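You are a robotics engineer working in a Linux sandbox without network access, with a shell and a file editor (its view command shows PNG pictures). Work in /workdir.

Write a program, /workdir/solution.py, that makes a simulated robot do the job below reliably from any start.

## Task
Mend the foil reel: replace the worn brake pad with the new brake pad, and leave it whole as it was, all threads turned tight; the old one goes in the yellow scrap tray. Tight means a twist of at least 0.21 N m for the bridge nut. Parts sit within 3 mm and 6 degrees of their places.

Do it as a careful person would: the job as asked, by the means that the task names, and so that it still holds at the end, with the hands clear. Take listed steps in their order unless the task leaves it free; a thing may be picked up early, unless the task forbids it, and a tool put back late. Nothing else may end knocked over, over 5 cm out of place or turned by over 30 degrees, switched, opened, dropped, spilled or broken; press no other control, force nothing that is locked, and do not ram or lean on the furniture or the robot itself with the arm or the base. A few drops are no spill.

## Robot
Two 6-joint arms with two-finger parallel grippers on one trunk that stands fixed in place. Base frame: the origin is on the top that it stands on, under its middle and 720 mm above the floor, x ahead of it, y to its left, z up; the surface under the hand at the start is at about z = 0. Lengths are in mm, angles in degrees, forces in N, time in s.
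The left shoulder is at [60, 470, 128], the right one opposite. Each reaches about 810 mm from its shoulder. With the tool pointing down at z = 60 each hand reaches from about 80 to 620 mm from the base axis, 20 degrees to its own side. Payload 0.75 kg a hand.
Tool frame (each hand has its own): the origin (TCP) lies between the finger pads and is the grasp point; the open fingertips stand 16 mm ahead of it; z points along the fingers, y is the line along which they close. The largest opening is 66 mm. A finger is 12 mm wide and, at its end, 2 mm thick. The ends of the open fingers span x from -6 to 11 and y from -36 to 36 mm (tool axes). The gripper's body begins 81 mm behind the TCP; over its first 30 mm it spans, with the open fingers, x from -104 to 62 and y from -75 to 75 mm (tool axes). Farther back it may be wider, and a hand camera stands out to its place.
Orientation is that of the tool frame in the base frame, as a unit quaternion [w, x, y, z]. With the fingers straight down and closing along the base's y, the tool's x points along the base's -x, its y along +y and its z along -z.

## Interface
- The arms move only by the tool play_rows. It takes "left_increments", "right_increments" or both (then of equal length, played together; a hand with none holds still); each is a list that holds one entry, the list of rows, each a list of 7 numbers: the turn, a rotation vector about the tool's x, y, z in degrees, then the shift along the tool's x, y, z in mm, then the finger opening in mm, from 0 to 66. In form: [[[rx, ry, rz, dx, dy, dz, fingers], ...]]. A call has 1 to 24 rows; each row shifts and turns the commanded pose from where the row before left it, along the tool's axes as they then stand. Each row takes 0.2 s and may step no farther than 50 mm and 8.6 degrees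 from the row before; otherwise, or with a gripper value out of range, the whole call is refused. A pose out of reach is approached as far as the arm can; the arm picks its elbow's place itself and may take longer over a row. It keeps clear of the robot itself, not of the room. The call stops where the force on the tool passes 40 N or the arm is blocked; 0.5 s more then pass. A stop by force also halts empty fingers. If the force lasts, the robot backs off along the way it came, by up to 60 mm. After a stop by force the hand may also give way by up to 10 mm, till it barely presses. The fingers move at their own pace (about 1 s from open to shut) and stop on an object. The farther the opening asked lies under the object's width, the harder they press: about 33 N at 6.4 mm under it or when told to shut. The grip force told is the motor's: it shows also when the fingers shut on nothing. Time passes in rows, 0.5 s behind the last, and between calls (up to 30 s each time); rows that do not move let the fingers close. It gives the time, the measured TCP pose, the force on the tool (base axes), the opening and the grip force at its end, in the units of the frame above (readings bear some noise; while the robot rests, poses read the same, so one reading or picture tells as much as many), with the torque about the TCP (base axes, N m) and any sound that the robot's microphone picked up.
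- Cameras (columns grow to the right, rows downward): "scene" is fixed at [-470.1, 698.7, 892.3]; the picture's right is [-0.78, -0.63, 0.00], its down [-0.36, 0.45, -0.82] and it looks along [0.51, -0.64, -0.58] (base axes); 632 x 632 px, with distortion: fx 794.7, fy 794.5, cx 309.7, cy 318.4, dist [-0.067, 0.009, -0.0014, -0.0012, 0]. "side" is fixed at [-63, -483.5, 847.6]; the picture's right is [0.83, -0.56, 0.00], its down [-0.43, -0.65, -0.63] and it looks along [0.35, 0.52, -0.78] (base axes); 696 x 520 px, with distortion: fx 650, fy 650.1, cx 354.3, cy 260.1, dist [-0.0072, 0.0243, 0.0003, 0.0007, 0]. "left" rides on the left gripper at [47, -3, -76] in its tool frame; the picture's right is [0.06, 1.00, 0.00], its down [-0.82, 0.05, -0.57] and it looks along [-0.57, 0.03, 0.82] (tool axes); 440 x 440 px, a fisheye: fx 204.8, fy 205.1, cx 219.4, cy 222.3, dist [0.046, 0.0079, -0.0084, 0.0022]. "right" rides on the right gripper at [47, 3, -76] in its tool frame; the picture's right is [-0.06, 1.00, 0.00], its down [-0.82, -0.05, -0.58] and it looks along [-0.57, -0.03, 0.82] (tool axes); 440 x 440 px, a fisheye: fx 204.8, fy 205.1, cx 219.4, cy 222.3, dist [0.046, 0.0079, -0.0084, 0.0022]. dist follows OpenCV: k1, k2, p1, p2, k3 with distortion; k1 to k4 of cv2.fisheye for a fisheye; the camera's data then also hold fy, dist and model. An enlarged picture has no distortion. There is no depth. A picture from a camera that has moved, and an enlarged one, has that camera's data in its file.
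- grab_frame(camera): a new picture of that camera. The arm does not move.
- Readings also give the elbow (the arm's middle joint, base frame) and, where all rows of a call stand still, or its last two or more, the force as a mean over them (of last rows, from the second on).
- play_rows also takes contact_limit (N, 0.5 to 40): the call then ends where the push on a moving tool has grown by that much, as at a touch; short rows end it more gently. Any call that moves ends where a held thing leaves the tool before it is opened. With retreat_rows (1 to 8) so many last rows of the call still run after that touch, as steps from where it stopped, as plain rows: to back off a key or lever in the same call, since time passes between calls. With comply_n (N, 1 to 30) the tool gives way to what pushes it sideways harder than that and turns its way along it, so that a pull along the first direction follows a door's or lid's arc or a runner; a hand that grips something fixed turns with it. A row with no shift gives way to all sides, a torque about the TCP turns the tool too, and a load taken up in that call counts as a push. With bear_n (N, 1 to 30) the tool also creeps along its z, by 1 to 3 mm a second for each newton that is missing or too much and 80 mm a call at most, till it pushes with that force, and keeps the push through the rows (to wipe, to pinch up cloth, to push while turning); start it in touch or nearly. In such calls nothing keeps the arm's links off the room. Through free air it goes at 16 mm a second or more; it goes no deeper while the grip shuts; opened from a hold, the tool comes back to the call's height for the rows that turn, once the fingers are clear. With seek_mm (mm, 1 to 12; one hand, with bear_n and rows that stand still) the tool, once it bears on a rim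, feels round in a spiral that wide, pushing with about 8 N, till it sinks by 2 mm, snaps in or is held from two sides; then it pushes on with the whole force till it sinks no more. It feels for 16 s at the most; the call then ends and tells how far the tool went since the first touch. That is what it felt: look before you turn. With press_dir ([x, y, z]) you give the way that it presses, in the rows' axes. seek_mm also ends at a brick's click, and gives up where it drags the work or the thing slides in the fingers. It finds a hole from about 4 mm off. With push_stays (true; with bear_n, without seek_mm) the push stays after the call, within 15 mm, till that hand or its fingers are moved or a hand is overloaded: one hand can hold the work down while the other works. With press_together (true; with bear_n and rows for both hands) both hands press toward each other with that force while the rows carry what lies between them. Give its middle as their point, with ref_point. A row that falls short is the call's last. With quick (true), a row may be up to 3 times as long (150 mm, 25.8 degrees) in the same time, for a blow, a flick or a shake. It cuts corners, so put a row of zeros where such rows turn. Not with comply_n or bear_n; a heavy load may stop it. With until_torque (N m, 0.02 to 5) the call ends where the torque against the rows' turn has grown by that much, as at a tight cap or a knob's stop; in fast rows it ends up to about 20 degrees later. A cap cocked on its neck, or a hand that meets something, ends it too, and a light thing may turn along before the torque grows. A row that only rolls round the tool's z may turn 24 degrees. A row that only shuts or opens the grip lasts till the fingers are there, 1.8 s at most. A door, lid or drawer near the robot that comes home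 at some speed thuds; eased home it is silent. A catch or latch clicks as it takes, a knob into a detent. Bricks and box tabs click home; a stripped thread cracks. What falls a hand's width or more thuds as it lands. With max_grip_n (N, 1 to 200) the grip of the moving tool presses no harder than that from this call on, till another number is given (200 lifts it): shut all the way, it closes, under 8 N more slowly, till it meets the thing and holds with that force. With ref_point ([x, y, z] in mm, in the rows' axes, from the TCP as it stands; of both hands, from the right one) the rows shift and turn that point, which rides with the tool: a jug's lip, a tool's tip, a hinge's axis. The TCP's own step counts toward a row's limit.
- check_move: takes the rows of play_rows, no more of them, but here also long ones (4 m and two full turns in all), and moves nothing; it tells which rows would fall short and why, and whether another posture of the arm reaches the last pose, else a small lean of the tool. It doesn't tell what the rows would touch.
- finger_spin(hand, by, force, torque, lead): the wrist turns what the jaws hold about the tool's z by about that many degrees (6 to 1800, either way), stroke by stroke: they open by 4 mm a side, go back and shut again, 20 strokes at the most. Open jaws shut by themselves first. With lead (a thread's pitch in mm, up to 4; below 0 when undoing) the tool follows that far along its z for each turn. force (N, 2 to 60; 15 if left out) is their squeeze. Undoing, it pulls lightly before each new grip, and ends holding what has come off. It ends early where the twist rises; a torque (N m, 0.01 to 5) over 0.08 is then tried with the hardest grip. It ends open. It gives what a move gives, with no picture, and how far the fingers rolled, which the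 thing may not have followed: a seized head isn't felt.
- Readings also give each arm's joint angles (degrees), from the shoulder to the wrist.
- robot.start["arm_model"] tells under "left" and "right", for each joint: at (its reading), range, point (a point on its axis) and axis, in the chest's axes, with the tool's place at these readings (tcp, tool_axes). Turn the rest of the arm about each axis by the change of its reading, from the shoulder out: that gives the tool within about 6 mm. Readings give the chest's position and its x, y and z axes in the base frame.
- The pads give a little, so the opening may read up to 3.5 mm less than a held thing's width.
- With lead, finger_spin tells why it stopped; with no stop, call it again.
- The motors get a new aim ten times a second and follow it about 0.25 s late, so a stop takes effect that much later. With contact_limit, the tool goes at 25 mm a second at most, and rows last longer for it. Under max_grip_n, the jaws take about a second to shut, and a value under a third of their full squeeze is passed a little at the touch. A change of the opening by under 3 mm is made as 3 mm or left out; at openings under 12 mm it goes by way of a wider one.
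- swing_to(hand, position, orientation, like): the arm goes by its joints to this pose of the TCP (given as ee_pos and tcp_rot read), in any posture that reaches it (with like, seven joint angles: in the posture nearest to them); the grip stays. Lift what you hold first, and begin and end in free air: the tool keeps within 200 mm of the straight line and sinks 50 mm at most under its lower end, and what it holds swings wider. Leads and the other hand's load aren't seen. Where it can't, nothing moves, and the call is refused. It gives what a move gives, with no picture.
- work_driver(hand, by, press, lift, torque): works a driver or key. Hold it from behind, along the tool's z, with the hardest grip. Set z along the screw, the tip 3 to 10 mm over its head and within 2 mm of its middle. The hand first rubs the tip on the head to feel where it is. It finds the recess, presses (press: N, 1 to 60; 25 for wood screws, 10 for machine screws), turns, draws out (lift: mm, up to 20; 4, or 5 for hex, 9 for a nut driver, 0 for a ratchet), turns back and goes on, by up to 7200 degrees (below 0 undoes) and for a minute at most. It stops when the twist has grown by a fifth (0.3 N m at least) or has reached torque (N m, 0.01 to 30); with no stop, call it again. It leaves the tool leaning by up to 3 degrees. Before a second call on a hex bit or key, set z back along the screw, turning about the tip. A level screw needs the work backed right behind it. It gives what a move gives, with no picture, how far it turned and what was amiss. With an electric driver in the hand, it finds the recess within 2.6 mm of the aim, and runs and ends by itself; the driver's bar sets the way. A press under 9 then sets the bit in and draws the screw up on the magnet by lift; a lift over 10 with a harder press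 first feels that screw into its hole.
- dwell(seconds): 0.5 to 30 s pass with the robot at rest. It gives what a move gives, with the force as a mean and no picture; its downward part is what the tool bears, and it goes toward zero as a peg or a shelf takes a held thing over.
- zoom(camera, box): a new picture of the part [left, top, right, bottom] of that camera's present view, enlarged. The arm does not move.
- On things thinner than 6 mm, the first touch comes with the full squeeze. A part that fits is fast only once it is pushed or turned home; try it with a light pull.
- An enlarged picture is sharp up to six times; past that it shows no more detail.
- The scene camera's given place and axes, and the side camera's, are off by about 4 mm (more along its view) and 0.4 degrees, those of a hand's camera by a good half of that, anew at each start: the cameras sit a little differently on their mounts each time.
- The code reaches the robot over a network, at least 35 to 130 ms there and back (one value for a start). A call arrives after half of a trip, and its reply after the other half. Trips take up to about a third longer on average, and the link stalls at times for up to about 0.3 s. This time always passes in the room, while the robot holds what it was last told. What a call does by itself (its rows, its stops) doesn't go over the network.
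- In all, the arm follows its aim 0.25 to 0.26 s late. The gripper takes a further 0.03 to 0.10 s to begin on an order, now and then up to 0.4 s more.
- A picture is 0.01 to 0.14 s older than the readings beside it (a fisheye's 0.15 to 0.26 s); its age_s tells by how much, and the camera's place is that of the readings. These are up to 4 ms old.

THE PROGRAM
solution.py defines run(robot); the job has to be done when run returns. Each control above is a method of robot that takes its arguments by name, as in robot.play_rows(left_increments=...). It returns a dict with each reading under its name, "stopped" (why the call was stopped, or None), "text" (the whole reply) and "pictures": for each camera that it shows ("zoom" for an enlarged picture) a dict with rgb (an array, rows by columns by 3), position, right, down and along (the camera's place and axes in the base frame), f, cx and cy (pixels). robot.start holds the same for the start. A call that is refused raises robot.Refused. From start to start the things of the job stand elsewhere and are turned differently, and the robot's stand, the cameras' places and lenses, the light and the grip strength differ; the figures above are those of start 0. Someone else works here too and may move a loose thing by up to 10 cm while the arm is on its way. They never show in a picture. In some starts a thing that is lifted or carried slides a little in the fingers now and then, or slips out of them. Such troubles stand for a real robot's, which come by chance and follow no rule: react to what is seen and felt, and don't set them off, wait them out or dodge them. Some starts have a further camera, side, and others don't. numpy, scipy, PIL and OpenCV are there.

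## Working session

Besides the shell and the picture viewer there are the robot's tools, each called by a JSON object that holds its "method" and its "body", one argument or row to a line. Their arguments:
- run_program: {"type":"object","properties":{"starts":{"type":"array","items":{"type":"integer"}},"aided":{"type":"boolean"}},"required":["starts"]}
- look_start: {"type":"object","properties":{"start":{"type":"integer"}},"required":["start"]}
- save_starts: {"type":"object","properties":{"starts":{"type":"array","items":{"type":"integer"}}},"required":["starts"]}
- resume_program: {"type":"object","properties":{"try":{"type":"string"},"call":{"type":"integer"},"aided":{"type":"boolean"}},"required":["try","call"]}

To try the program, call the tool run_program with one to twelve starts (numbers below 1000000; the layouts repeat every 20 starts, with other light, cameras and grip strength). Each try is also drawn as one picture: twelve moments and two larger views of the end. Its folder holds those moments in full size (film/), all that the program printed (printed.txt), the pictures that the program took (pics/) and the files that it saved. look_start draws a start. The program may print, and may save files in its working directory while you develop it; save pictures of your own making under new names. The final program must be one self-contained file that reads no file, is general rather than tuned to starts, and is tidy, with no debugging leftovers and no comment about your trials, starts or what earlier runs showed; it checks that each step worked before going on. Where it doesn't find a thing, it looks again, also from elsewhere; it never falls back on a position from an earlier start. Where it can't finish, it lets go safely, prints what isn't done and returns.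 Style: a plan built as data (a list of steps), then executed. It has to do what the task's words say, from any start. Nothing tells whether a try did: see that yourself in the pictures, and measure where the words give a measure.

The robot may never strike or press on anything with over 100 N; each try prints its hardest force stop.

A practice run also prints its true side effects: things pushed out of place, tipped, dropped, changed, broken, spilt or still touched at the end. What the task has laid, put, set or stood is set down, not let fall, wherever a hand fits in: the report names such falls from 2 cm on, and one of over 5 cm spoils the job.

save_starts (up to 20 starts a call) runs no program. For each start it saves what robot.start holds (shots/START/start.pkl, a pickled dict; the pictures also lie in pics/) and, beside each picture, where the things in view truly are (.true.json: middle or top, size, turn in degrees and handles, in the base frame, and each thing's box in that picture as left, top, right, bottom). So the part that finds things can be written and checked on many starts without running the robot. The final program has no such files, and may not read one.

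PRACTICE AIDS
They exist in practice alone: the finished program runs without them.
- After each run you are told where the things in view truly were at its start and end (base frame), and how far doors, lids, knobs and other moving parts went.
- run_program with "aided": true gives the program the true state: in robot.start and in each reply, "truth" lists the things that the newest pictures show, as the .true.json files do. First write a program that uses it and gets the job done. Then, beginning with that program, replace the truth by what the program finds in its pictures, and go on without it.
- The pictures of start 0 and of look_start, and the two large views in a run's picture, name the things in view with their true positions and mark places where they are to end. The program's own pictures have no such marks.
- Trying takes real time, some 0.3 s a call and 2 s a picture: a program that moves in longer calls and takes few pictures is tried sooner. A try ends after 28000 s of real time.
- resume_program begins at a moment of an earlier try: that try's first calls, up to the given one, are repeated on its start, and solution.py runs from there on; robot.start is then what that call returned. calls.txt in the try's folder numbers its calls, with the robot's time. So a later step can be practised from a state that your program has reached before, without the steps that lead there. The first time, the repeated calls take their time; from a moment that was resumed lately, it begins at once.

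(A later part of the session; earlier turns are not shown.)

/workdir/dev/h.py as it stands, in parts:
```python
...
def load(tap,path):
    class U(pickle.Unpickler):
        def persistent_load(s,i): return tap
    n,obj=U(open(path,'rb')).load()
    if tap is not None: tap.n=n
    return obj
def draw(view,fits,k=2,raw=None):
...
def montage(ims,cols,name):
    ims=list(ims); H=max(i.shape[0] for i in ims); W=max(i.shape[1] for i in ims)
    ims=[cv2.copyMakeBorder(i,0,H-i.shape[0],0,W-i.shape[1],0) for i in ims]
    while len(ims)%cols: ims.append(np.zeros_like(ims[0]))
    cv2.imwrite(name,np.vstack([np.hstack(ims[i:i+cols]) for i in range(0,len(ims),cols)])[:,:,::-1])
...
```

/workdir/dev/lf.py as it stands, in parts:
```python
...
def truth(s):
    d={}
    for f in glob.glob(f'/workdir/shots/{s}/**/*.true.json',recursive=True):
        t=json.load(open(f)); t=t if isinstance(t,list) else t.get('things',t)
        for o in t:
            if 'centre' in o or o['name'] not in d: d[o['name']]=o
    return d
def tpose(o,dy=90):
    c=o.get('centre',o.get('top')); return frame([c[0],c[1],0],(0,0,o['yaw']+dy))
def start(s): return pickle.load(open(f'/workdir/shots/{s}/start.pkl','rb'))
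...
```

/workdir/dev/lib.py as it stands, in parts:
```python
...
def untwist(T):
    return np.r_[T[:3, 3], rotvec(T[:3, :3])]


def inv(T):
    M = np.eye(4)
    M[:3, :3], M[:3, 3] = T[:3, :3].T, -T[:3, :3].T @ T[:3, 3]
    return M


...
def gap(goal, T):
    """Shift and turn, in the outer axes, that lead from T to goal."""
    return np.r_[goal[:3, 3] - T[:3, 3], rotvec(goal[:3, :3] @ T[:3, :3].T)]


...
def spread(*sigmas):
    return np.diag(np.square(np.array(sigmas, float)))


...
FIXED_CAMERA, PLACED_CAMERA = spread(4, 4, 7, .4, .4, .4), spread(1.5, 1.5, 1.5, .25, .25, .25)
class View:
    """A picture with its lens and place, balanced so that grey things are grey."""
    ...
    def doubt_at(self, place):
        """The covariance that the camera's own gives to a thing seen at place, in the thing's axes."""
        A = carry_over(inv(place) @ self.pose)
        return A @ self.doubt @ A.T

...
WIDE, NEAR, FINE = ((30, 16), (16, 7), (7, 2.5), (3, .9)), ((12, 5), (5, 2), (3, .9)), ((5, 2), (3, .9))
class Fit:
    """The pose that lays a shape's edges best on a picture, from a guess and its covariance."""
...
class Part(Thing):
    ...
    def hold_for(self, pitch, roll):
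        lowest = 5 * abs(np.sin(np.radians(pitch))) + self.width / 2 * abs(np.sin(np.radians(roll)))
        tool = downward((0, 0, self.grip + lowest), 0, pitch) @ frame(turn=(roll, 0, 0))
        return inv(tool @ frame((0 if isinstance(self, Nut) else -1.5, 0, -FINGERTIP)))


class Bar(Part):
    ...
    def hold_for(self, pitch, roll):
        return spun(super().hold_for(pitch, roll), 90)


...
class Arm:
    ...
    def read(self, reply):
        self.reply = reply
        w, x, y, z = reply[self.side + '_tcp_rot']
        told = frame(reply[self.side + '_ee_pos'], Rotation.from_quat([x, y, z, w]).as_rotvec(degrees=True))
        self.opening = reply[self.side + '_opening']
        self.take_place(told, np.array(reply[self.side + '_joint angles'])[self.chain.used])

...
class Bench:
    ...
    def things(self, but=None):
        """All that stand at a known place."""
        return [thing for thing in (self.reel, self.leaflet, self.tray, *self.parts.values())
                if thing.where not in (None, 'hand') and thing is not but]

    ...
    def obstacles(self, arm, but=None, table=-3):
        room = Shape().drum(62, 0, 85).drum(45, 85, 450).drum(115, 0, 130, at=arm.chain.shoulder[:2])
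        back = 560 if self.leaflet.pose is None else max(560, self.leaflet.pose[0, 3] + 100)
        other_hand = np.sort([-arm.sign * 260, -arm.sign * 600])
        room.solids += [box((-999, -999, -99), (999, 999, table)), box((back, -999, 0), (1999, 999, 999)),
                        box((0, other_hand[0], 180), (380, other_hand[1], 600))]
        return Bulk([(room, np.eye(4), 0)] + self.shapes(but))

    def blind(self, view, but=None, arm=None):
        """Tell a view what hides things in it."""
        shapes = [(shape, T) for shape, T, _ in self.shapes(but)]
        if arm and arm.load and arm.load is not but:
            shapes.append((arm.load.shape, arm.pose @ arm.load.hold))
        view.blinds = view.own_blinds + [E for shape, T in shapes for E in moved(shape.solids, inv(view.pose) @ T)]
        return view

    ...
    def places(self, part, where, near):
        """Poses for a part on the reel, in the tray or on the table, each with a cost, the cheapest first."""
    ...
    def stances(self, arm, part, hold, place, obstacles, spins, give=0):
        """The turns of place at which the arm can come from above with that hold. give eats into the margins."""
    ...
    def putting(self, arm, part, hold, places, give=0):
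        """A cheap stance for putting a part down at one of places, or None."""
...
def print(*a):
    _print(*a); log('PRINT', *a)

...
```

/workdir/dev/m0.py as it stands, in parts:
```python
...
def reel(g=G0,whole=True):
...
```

```bash
cd /workdir; cat dev/ts.py dev/x1.py; ls runs/022_start6/pics | head -30; cat runs/022_start6/pics/$(ls runs/022_start6/pics | grep json | sed -n 8p); head -30 runs/022_start6/log.txt | cut -c1-160
```

```text
from lf import *
import time
sel=[int(a) for a in sys.argv[2:]] or range(20); cams=sys.argv[1].split(',')
for s in sel:
    st=start(s); d=truth(s); V=[View(st['pictures'][c]) for c in cams if c in st['pictures']]; out=f'{s:3d} {len(V)}'
    for th,n in zip(fixtures(),('bridge bar','leaflet','yellow scrap tray','new brake pad')):
        t=time.time(); q,P=search(V,th,(0,-340),(760 if th.name=='leaflet' else 560,340)); g=gap(P,tpose(d[n]))
        yaw=(g[5]+90)%180-90 if th.name!='new pad' else 0
        out+=f' | {th.name[:4]} {q:.2f} {g[0]:5.0f}{g[1]:5.0f}{yaw:5.1f} {time.time()-t:.1f}s'+('  ' if np.hypot(*g[:2])<20 else '!!')
        if th.name=='reel':
            for v in V:
                f=Fit(v,th.shape,P,v.doubt_at(P),WIDE)
                if f.support>.5: v.pose=P@inv(f.pose)@v.pose; v.doubt=PLACED_CAMERA
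    print(out,flush=True)
from lib import *; from h import *
shots=[]
def snap(a,tag,robot):
    v=a.look(); shots.append(dict(tag=tag,view=v,pose=a.pose,mount=a.mount,opening=a.opening,truth=robot.truth,side=a.side,pic=robot.pic)); return v
def tr(robot,n): return [(t['centre'],t['yaw'],t['tilt']) for t in robot.truth if n in t['name']]
def undo(robot,a,at):
    z=140.5
    def goal(): return downward(at+[0,0,z],yaw_of(a.pose))
    a.set_grip(40); a.move(downward(at+[0,0,160]),check=True); a.settle(downward(at+[0,0,160]),1,3); a.move(goal(),step=6)
    for i in range(10):
        a.set_grip(40); a.roll(-165*a.sign-a.q[5]); a.settle(goal(),1.2,2)
        a.set_grip(20,max_grip_n=200); a.roll(330*a.sign,1.1); z=min(z+1.1,147.5)
        if i>=5:
            p=a.pose; a.move(raised(p,4),step=2,free=False); up=a.pose[2,3]-p[2,3]; print('   pull',i,round(up,2))
            if up>2.5: break
            a.move(p,free=False)
    a.move(raised(a.pose,25),step=6); a.roll(60-a.q[5])
def down(a,G,over=3):
    a.move(raised(G,25)); a.settle(raised(G,25),1,3); a.move(raised(G,-over),step=5,free=False); print('  down',gap(a.pose,G)[:3])
000_left.json
000_left.png
000_right.json
000_right.png
000_scene.json
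000_scene.png
000_side.json
000_side.png
002_left.json
002_left.png
005_right.json
005_right.png
006_scene.json
006_scene.png
007_side.json
007_side.png
010_left.json
010_left.png
012_left.json
012_left.png
015_left.json
015_left.png
019_right.json
019_right.png
021_right.json
021_right.png
024_right.json
024_right.png
026_scene.json
026_scene.png
{"position": [-1169.5, 1178.5, 1261.0], "right": [-0.6945, -0.7195, 0.0], "down": [-0.3702, 0.3574, -0.8575], "along": [0.6169, -0.5955, -0.5146], "f": 691.3, "cx": 354.3, "cy": 260.1, "fy": 691.4, "dist": [-0.0072, 0.0243, 0.0003, 0.0007, 0], "model": "radial", "age_s": 0.039}#0 ===== 0 ('survey',) t 0.00 0.00 cpu 0.07
#2 mount left 0.86 [1.7 -4.8 -0.8 0.2 0.1 0.0]
#4 mount right 0.86 [-0.1 -0.3 -2.1 0.1 0.1 -0.1]
#6 search reel 2 0.66 [241.3 -0.1 0.0 0.0 0.0 0.2] T[([230.0, 0.0, 117.0], -90.0, 0)]
#6 way (0, 0) (0, 0) 0 [np.float64(68.9), np.float64(49.1)]
#8 learn left [-16.4 -0.6 -0.0 -0.5 1.2 0.2] sup 0.72 n 628
#8 way (0, 0) (0, 0) 0 [np.float64(45.3), np.float64(29.5)]
#10 learn left [-0.1 0.4 -0.0 -0.0 -0.0 -0.1] sup 0.72 n 429
#10 way (0, 0) (0, 0) 0 [np.float64(24.5), np.float64(15.9)]
#12 learn left [0.7 -0.1 -0.1 0.1 -0.1 0.1] sup 0.76 n 482
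#12 way (0, 0) (0, 0) 0 [np.float64(12.2), np.float64(78.7)]
#13 way (0, 0) (0, 0) 0 [np.float64(72.6), np.float64(49.2)]
#15 learn right [-18.6 -7.4 0.8 -0.2 2.9 -1.0] sup 0.74 n 617
#15 way (0, 0) (0, 0) 0 [np.float64(40.8), np.float64(29.5)]
#17 learn right [0.1 -0.1 0.5 0.2 -0.1 0.0] sup 0.73 n 423
#17 way (0, 0) (0, 0) 0 [np.float64(29.2), np.float64(15.9)]
#19 learn right [0.6 0.0 -0.5 -0.3 0.2 0.0] sup 0.72 n 500
#19 way (0, 0) (0, 0) 0 [np.float64(15.6), np.float64(82.5)]
#22 search leaflet 8 0.82 [430.3 77.0 0.0 0.0 0.0 10.2] T[([420.0, 75.0, 133.0], -80.0, 0)]
#22 search scrap tray 8 0.73 [130.7 -210.3 0.0 -0.0 -0.0 -108.1] T[(None, -109.0, None), ([123.0, -226.0, 14.0], -109.0, 0)]
#22 search new pad 8 0.73 [242.5 192.4 0.0 0.0 0.0 0.0] T[([230.0, 193.0, 5.0], 107.0, 0)]
#22 ===== 1 ('bring', 'left nut', 'table') t 27.70 41.10 cpu 27.50
#22 sweep left nut left 330 0.00 [65.9 13.1 83.9 1.2 83.1 -163.8] [65.9 13.1 83.9 1.3 83.1 166.2]
#23 way (0, 0) (0, 0) 0 [np.float64(76.1), np.float64(15.5)]
#26 learn left [0.4 0.1 -0.0 0.1 0.1 -0.1] sup 0.74 n 159
#26 sight left nut [0.2 -0.7 0.5 0.2 0.0 -0.0] [241.2 79.2 122.5 0.2 0.0 0.2] T[([230.0, 80.0, 129.0], -90.0, 0), ([230.0, -80.0, 129.0], -90.0, 0)] sup 0.66 n 
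#33 clamp left nut 26.60 32.60
#34 turn 330 True 329.19 123.60 [-0.3 0.8 -0.5 0.1 -0.0 0.0] 26.20 -0.11 [-0.5, 0.7, 0.7] T[([230.0, 80.0, 130.0], -124.0, 0), ([230.0, -80.0, 129.0], -90.0, 0)
#39 clamp left nut 26.20 32.10
#40 turn 330 True 329.48 124.75 [-0.2 -0.0 -0.5 -0.0 0.2 -0.0] 26.20 -0.07 [-3.0, 4.6, -0.6] T[([230.0, 80.0, 131.0], -154.0, 0), ([230.0, -80.0, 129.0], -90.0,
```

```bash
cd /workdir; cat > dev/sv.py <<'E'
# survey views of a run, rebuilt
import sys,glob,json,pickle; sys.path.insert(0,'/workdir/dev')
from lib import *
import lf
def loadview(f):
    a,vd,png,pose=pickle.load(open(f,'rb'))
    v=View(dict(f=1,cx=0,cy=0,right=[1,0,0],down=[0,1,0],along=[0,0,1],position=[0,0,0],rgb=cv2.imdecode(png,1))); rgb=v.rgb; v.__dict__.update(vd); v.rgb=rgb
    return a,v,pose
def survey_views(run):
    run='/workdir/runs/'+run; n,job=H.load(None,run+'/ck_01.pkl') if 0 else (int(open(run+'/checkpoints.txt').readline().split()[-1]),H.load(None,run+'/ck_01.pkl')[1])
    W=job.bench.reel.pose; V=[]
    for f in sorted(glob.glob(run+'/fits/*_learn.pkl')):
        if int(f.split('/')[-1][:4])<=n:
            a,v,pose=loadview(f); v.pose=W@inv(pose)@v.pose; v.doubt=PLACED_CAMERA; V.append(v)
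    for cam,pose in job.cameras.items():
        f=sorted(glob.glob(run+f'/pics/*_{cam}.json'))[2]; d=json.load(open(f)); d['rgb']=cv2.imread(f[:-4]+'png')[:,:,::-1]; v=View(d)
        if pose is not None: v.pose,v.doubt=pose,PLACED_CAMERA
        V.append(v)
    s=int(run.split('start')[1])%20; d=lf.truth(s); M=W@inv(lf.tpose(d['bridge bar']))
    return job,V,{k:M@lf.tpose(o) for k,o in d.items()}
if __name__=='__main__':
    job,V,T=survey_views('022_start6'); b=job.bench; b.tray.where=None
    for v in V: b.blind(v,b.tray)
    P=T['yellow scrap tray']; ims=[]
    for v in V:
        f=Fit(v,b.tray.shape,P,spread(10,10,.3,.1,.1,7)+v.doubt_at(P),WIDE); g=Fit(v,b.tray.shape,b.tray.pose,spread(10,10,.3,.1,.1,7)+v.doubt_at(P),WIDE)
        sys.stdout.write(f'{f.support:.2f} {f.count} {gap(f.pose,P)} | {g.support:.2f} {g.count}\n'); ims.append(cv2.resize(H.draw(v,[f],2),(640,640)))
    H.montage(ims,4,'/workdir/pics/t1.png')
E
cd dev; python sv.py
```

```text
0.00 0 [0. 0. 0. 0. 0. 0.] | 0.00 0
0.77 30 [ 3.09  8.92 -0.62  0.05 -0.02 -0.27] | 0.75 28
0.00 0 [0. 0. 0. 0. 0. 0.] | 0.00 0
0.72 51 [ 1.64  3.11 -0.04  0.01 -0.01  0.26] | 0.77 49
0.83 38 [ 2.03  4.19 -0.06  0.01  0.    0.51] | 0.80 38
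0.68 90 [ 0.78  1.03  0.95 -0.3   0.08  0.22] | 0.54 87
0.31 90 [-5.96  1.02  0.87  0.01 -0.08 -3.55] | 0.43 90
0.45 90 [-5.51  1.22 -1.52  0.02  0.03  2.65] | 0.48 90
```

View /workdir/pics/t1.png

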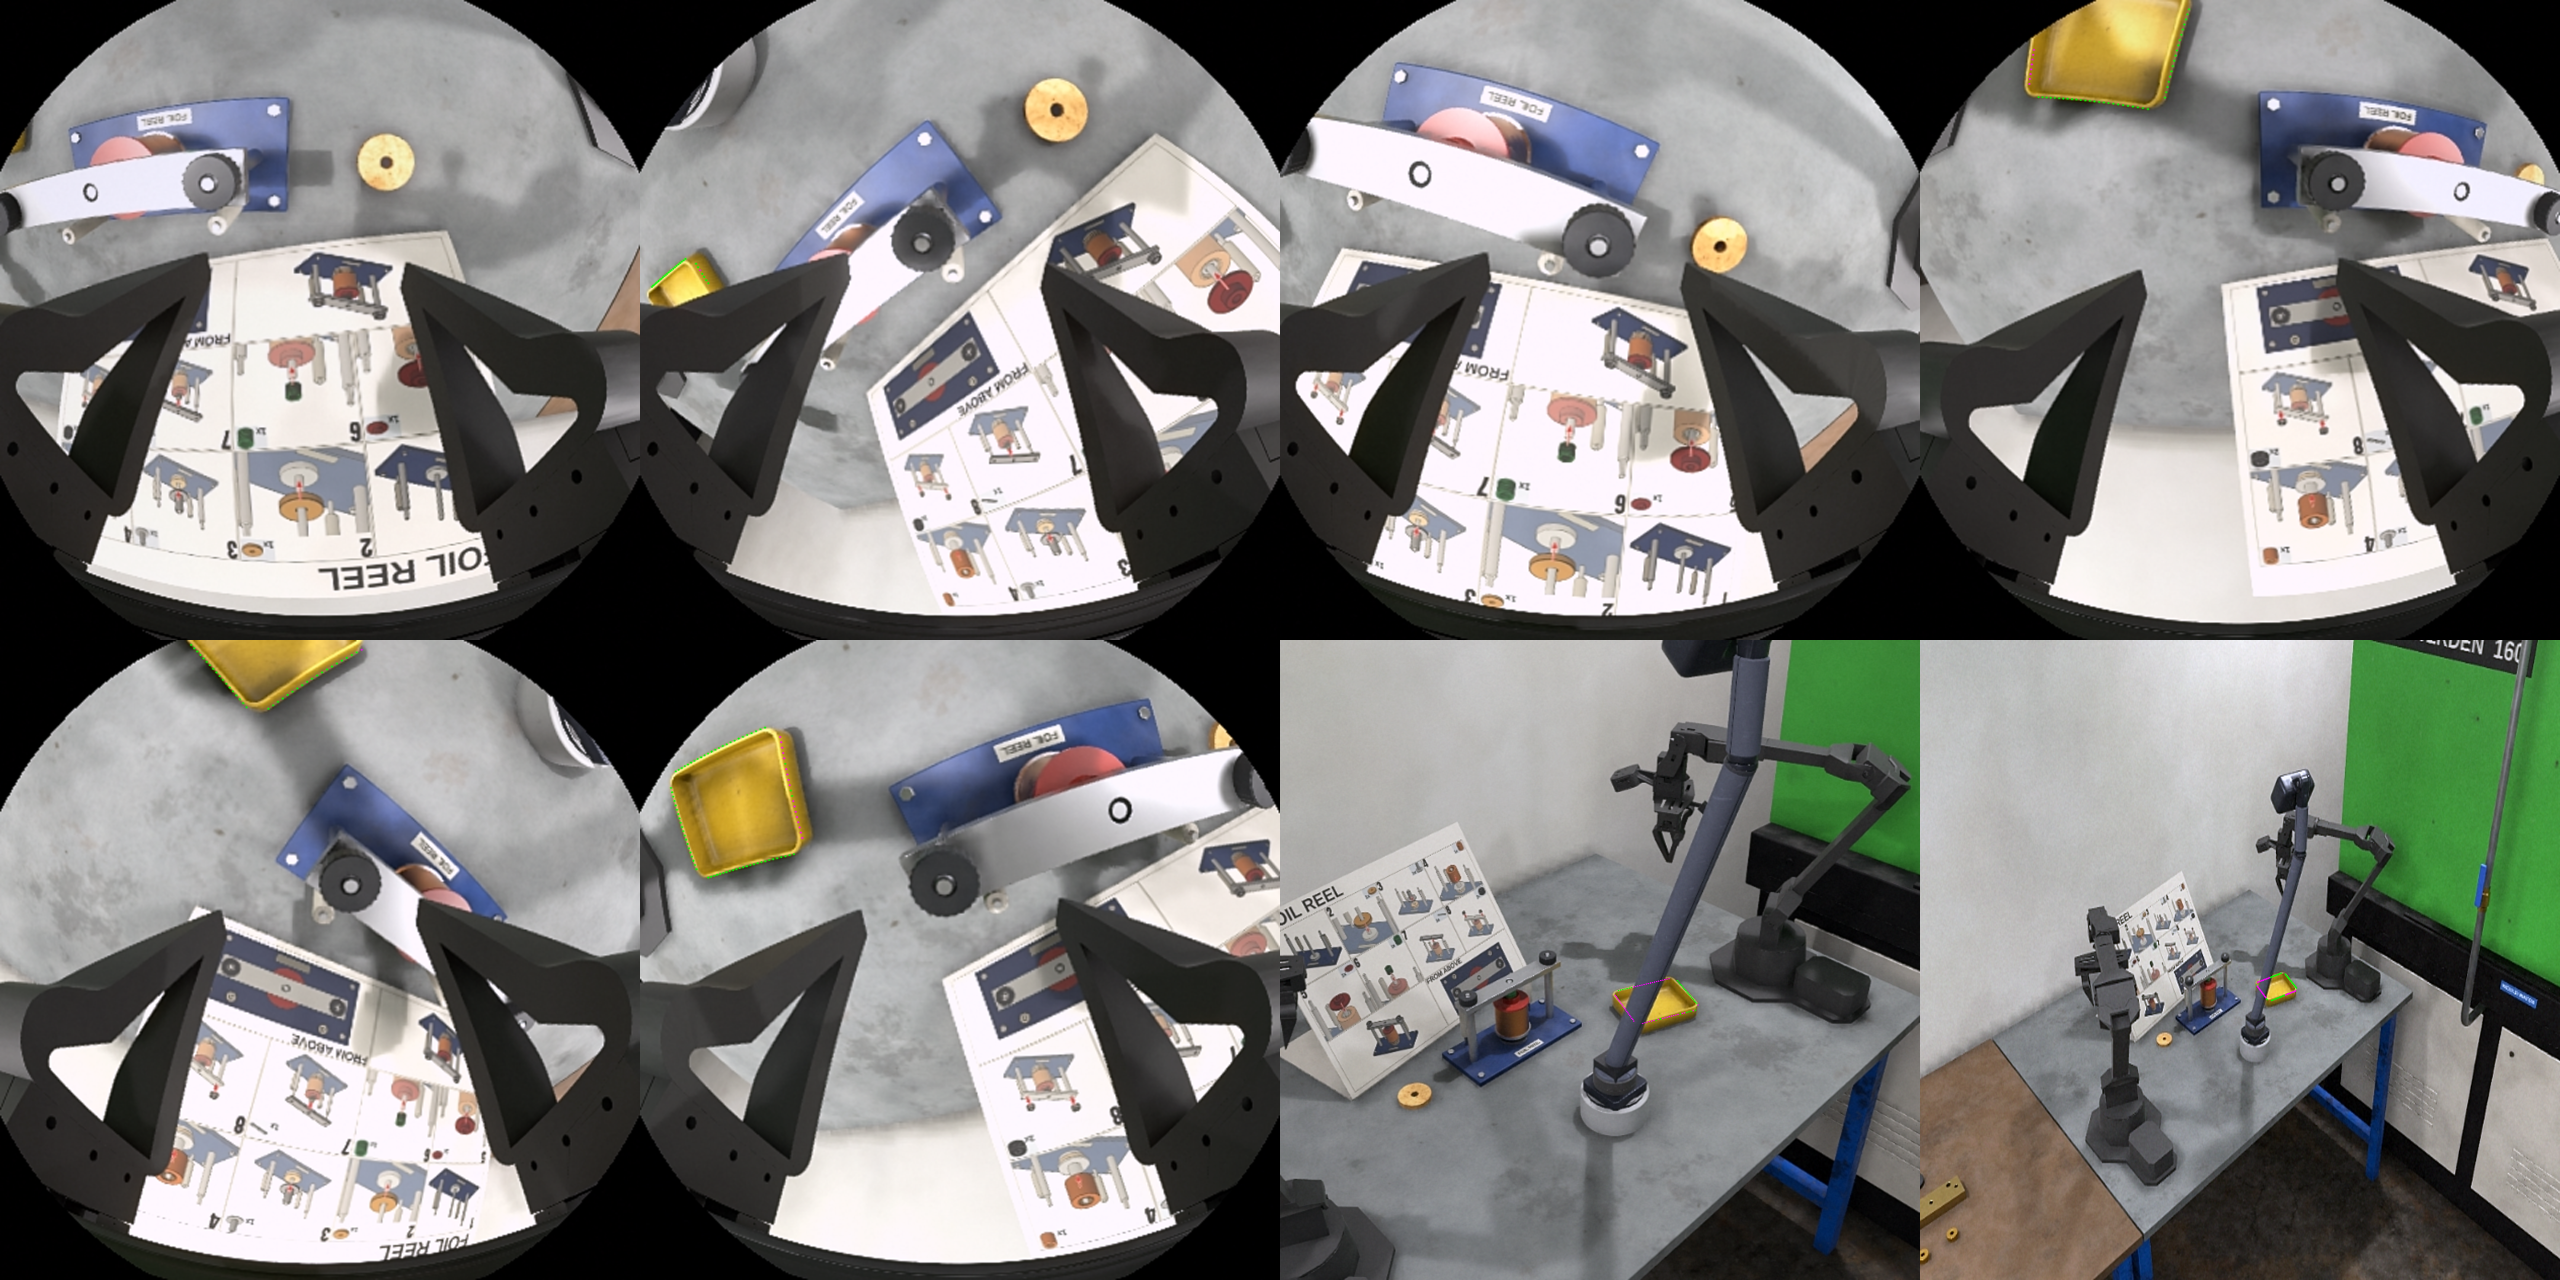

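```bash
cd /workdir/dev; cat > w1.py <<'E'
from lf import *
import time
job=H.load(None,'/workdir/runs/022_start19/ck_03.pkl')[1]; b=job.bench; bar=b.parts['bridge bar']
P=sys.stdout.write
for a in job.arms: P(f'{a.side} err {a.errors[:12]}\n')
for th in b.things(): P(f'{th.name} {th.where} {untwist(th.pose)}\n')
for arm in job.arms:
    around=b.obstacles(arm,bar)
    for lean in bar.leans:
        for st in b.stances(arm,bar,bar.hold_for(*lean),bar.pose,around,(0,180)):
            t=time.time(); put=b.putting(arm,bar,bar.hold_for(*lean),b.places(bar,'table',bar.pose))
            P(f'{arm.side} {lean} spin {st.spin} cost {st.cost:.1f} {st.hover} '+(f'put {put.cost:.1f} {untwist(put.place)} {put.hover}' if put else 'none')+f' {time.time()-t:.1f}s\n')
E
python w1.py
```

```text
left err [-1.33 -0.13 -0.64  2.59  1.58 -2.88  6.75 12.16  0.89  0.1   0.19 -0.08]
right err [ 0.18  0.15 -0.08 -1.8  -0.16 -4.23  3.39  5.25  0.38 -0.39  0.32  0.6 ]
reel table [137.85   9.05   0.     0.     0.     0.4 ]
leaflet table [343.13 -76.2    0.     0.     0.     7.71]
scrap tray table [  58.12 -169.56    0.      0.      0.    -10.84]
worn pad reel [137.85   9.05  18.     0.     0.     0.4 ]
new pad table [178.29 203.31   0.     0.     0.    -0.1 ]
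hub reel [137.85   9.05  27.     0.     0.     0.4 ]
foil roll reel [137.85   9.05  32.     0.     0.     0.4 ]
flange reel [137.85   9.05  82.     0.     0.     0.4 ]
spring reel [137.85   9.05  96.     0.     0.     0.4 ]
bridge bar reel [137.85   9.05 112.     0.     0.     0.4 ]
left nut table [ 97.28 144.67   0.     0.     0.    -0.01]
right nut table [ 181.68 -238.02    2.8     0.05    0.08  -40.  ]
left (45, -8) spin 180 cost 2.3 [ 74.16   0.31 114.32  38.4   28.89 133.46] put 8.7 [320. 280.   0.   0.   0.  60.] [ 40.74  31.21  84.57  -3.95 108.77   9.08] 0.0s
left (-45, 8) spin 0 cost 2.5 [ 74.27   0.53 113.57  37.59  29.3  -45.59] put 12.2 [360. 260.   0.   0.   0. -90.] [  30.93   36.77   74.16   11.58  111.39 -150.47] 0.1s
right (45, 4) spin 0 cost 2.8 [ 74.42  -1.05 115.05  36.08  26.49 141.59] put 15.3 [ 380. -380.    0.    0.    0.  -90.] [ 22.43 -20.44 153.42 -75.86  12.64 -81.71] 0.2s
right (-45, -4) spin 180 cost 3.0 [ 74.52  -0.86 114.36  35.27  26.91 -37.49] put 18.3 [ 400. -380.    0.    0.    0.   90.] [ 19.86 -16.5  149.57 104.44 -10.48 -83.78] 0.2s
right (24, 8) spin 0 cost 3.6 [ 74.81   8.19  94.47  18.13  56.65 161.04] put 13.8 [ 380. -400.    0.    0.    0.   90.] [ 12.25  15.64 100.12  -0.47  89.06  16.01] 0.1s
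right (-24, -8) spin 180 cost 3.8 [ 74.92   8.63  93.63  17.96  57.1  -18.68] put 17.2 [ 380. -380.    0.    0.    0.   90.] [ 12.29 -15.3  138.24   7.22  31.79  11.65] 0.2s
right (36, 8) spin 0 cost 0.5 [ 73.23   2.64 106.08  28.57  41.11 149.4 ] put 15.1 [ 380. -380.    0.    0.    0.   90.] [ 13.63  24.58  90.43   2.65 101.46  15.8 ] 0.2s
right (-36, -8) spin 180 cost 0.7 [ 73.34   2.95 105.32  28.18  41.54 -30.08] put 18.4 [ 380. -380.    0.    0.    0.  -90.] [  13.71   24.02   90.98    2.68  101.38 -164.14] 0.2s
right (45, 8) spin 0 cost 0.0 [ 71.99  -0.12 113.92  43.81  30.95 133.17] put 15.3 [ 380. -400.    0.    0.    0.  -60.] [-12.31 -14.72 148.74  73.03  37.49  82.91] 0.1s
right (-45, -8) spin 180 cost 0.0 [ 72.11   0.07 113.23  43.03  31.3  -45.92] put 18.2 [ 400. -400.    0.    0.    0.  120.] [-10.89 -11.06 144.6   72.83  36.66 -95.67] 0.2s
```

```bash
cd /workdir; grep -n "left the tool\|sound\|thud\|heard" runs/022_start*/tap.txt | cut -c1-220 | head -20; sed -n '/put worn pad/,/===== 9/p' runs/022_start0/log.txt | cut -c1-200; python - <<'E'
import re
t=open('/workdir/runs/022_start0/tap.txt').read()
i=t.index('== 592 '); print(t[i:i+1100])
E
cat runs/022_start0/printed.txt | tail -20; python - <<'E'
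import pickle
s=pickle.load(open('/workdir/shots/0/start.pkl','rb')); print(s.keys()); print(s['arm_model']['left']['range'])
E
```

```text
runs/022_start0/tap.txt:10596:== 592 play_rows {'right_increments': 9} stopped=stopped in row 7 (right hand): the held thing left the tool; the commanded pose is now the measured one
runs/022_start0/tap.txt:10617:stopped in row 7 (right hand): the held thing left the tool; the commanded pose is now the measured one
runs/022_start0/tap.txt:11062:heard: thud
runs/022_start12/tap.txt:5057:== 275 play_rows {'left_increments': 16} stopped=stopped in row 9 (left hand): the held thing left the tool; the commanded pose is now the measured one
runs/022_start12/tap.txt:5078:stopped in row 9 (left hand): the held thing left the tool; the commanded pose is now the measured one
runs/022_start19/tap.txt:2621:heard: thud
#289 put worn pad tray right 1.08 -170 [165.7 -167.8 4.0 -0.0 -0.0 -139.4] -139.36 [64.4 9.9 106.1 10.6 82.4 -157.9]
#289 way (10, 0) (0, 0) 0 [np.float64(20.7), np.float64(28.0)]
#292 sight scrap tray [1.6 -1.1 -0.4 -0.9 -0.4 -0.9] [167.3 -169.0 -0.4 -1.0 -0.2 29.7] T[(None, -60.0, None), ([162.0, -169.0, 14.0], -60.0, 0)] sup 0.69 n 63
#293 load worn pad [-0.4 -0.0 0.5 -0.3 0.9 0.0] [166.5 -169.8 71.3 1.2 0.8 -139.1] T[([164.0, -169.0, 77.0], 130.0, 2)] sup 0.74 n 96
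#297 sink 4.00 3 [-0.8 0.8 -1.3 0.2 0.3 0.3] [-0.1, 1.9, 8.6]
#300 sight worn pad [-0.4 0.2 -0.9 0.4 -0.4 -0.0] [165.3 -167.6 3.1 0.6 0.3 -139.4] T[([162.0, -167.0, 9.0], 130.0, 0)] sup 0.80 n 107
#300 ===== 9 ('bring', 'new pad', 'reel') t 495.20 531.90 cpu 45.93
== 592 play_rows {'right_increments': 9} stopped=stopped in row 7 (right hand): the held thing left the tool; the commanded pose is now the measured one
time_s: 972.9
left_ee_pos: [231.0, 390.6, 222.6]
left_tcp_rot: [0.007, 0.25, 0.968, -0.011]
left_force: [0.1, -0.5, 0.4]
left_ft_torque: [0.04, 0.0, 0.07]
left_opening: 41.7
left_gripper_force: 0.0
left_joint angles: [23.8, -33.2, 0.0, 121.2, 1.1, 91.1, -5.3]
left_elbow: [-45.0, 516.2, 411.9]
right_ee_pos: [312.2, -243.4, 66.0]
right_tcp_rot: [-0.012, 0.016, 1.0, 0.015]
right_force: [-1.9, -1.5, 0.0]
right_ft_torque: [0.04, -0.06, -0.03]
right_opening: 18.7
right_gripper_force: 0.0
right_joint angles: [40.6, 4.5, 0.0, 117.1, 2.6, 58.3, 41.0]
right_elbow: [123.2, -415.8, 422.0]
right joints allow a turn about the tool's z of: [130.0, -210.0]
chest position: [-0.0, 0.1, 128.0]
chest axes: [[1.0, 0.0, 0.0], [0.0, 1.0, 0.0], [0.0, 0.0, 1.0]]
stopped in row 7 (right hand): the held thing left the tool; the commanded pose is now the measured one
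== 593 play_rows {'right_increments': 1, 'max_grip_n': 200} stopped=None
time_s: 974.2
left_ee_
  File "/workdir/dev/lib.py", line 1411, in bring
    self.locate(thing, self.fixed_views() + [arm.look() for arm in self.arms])
    ~~~~~~~~~~~^^^^^^^^^^^^^^^^^^^^^^^^^^^^^^^^^^^^^^^^^^^^^^^^^^^^^^^^^^^^^^^
  File "/workdir/dev/lib.py", line 1251, in locate
    while not self.spotted(thing, views):
              ~~~~~~~~~~~~^^^^^^^^^^^^^^
  File "/workdir/dev/lib.py", line 1241, in spotted
    quality, pose = search([self.bench.blind(view, thing) for view in views], thing, low, high, self.bench.things(thing))
                    ~~~~~~^^^^^^^^^^^^^^^^^^^^^^^^^^^^^^^^^^^^^^^^^^^^^^^^^^^^^^^^^^^^^^^^^^^^^^^^^^^^^^^^^^^^^^^^^^^^^^^
  File "/workdir/dev/lib.py", line 412, in search
    score, share = np.sum([outline_score(view, thing.outline, places, thing.step) for view in views], 0)
                           ~~~~~~~~~~~~~^^^^^^^^^^^^^^^^^^^^^^^^^^^^^^^^^^^^^^^^^
  File "/workdir/dev/lib.py", line 395, in outline_score
    inner, outer = np.split(view.sample(uv), 2, 1)
                            ~~~~~~~~~~~^^^^
  File "/workdir/dev/lib.py", line 253, in sample
    return cv2.remap(self.rgb, u[..., 0], u[..., 1], cv2.INTER_LINEAR, borderMode=cv2.BORDER_REPLICATE)
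           ~~~~~~~~~^^^^^^^^^^^^^^^^^^^^^^^^^^^^^^^^^^^^^^^^^^^^^^^^^^^^^^^^^^^^^^^^^^^^^^^^^^^^^^^^^^^
cv2.error: OpenCV(4.12.0) /io/opencv/modules/imgproc/src/imgwarp.cpp:1713: error: (-215:Assertion failed) dst.cols < SHRT_MAX && dst.rows < SHRT_MAX && src.cols < SHRT_MAX && src.rows < SHRT_MAX in function 'remap'

dict_keys(['stopped', 'text', 'time_s', 'left_ee_pos', 'left_tcp_rot', 'left_force', 'left_ft_torque', 'left_opening', 'left_gripper_force', 'left_joint angles', 'left_elbow', 'right_ee_pos', 'right_tcp_rot', 'right_force', 'right_ft_torque', 'right_opening', 'right_gripper_force', 'right_joint angles', 'right_elbow', 'chest position', 'chest axes', 'pictures', 'arm_model'])
[[-175.0, 175.0], [-104.0, 70.0], [0.0, 0.0], [2.0, 178.0], [-175.0, 175.0], [-105.0, 126.0], [-175.0, 175.0]]
```

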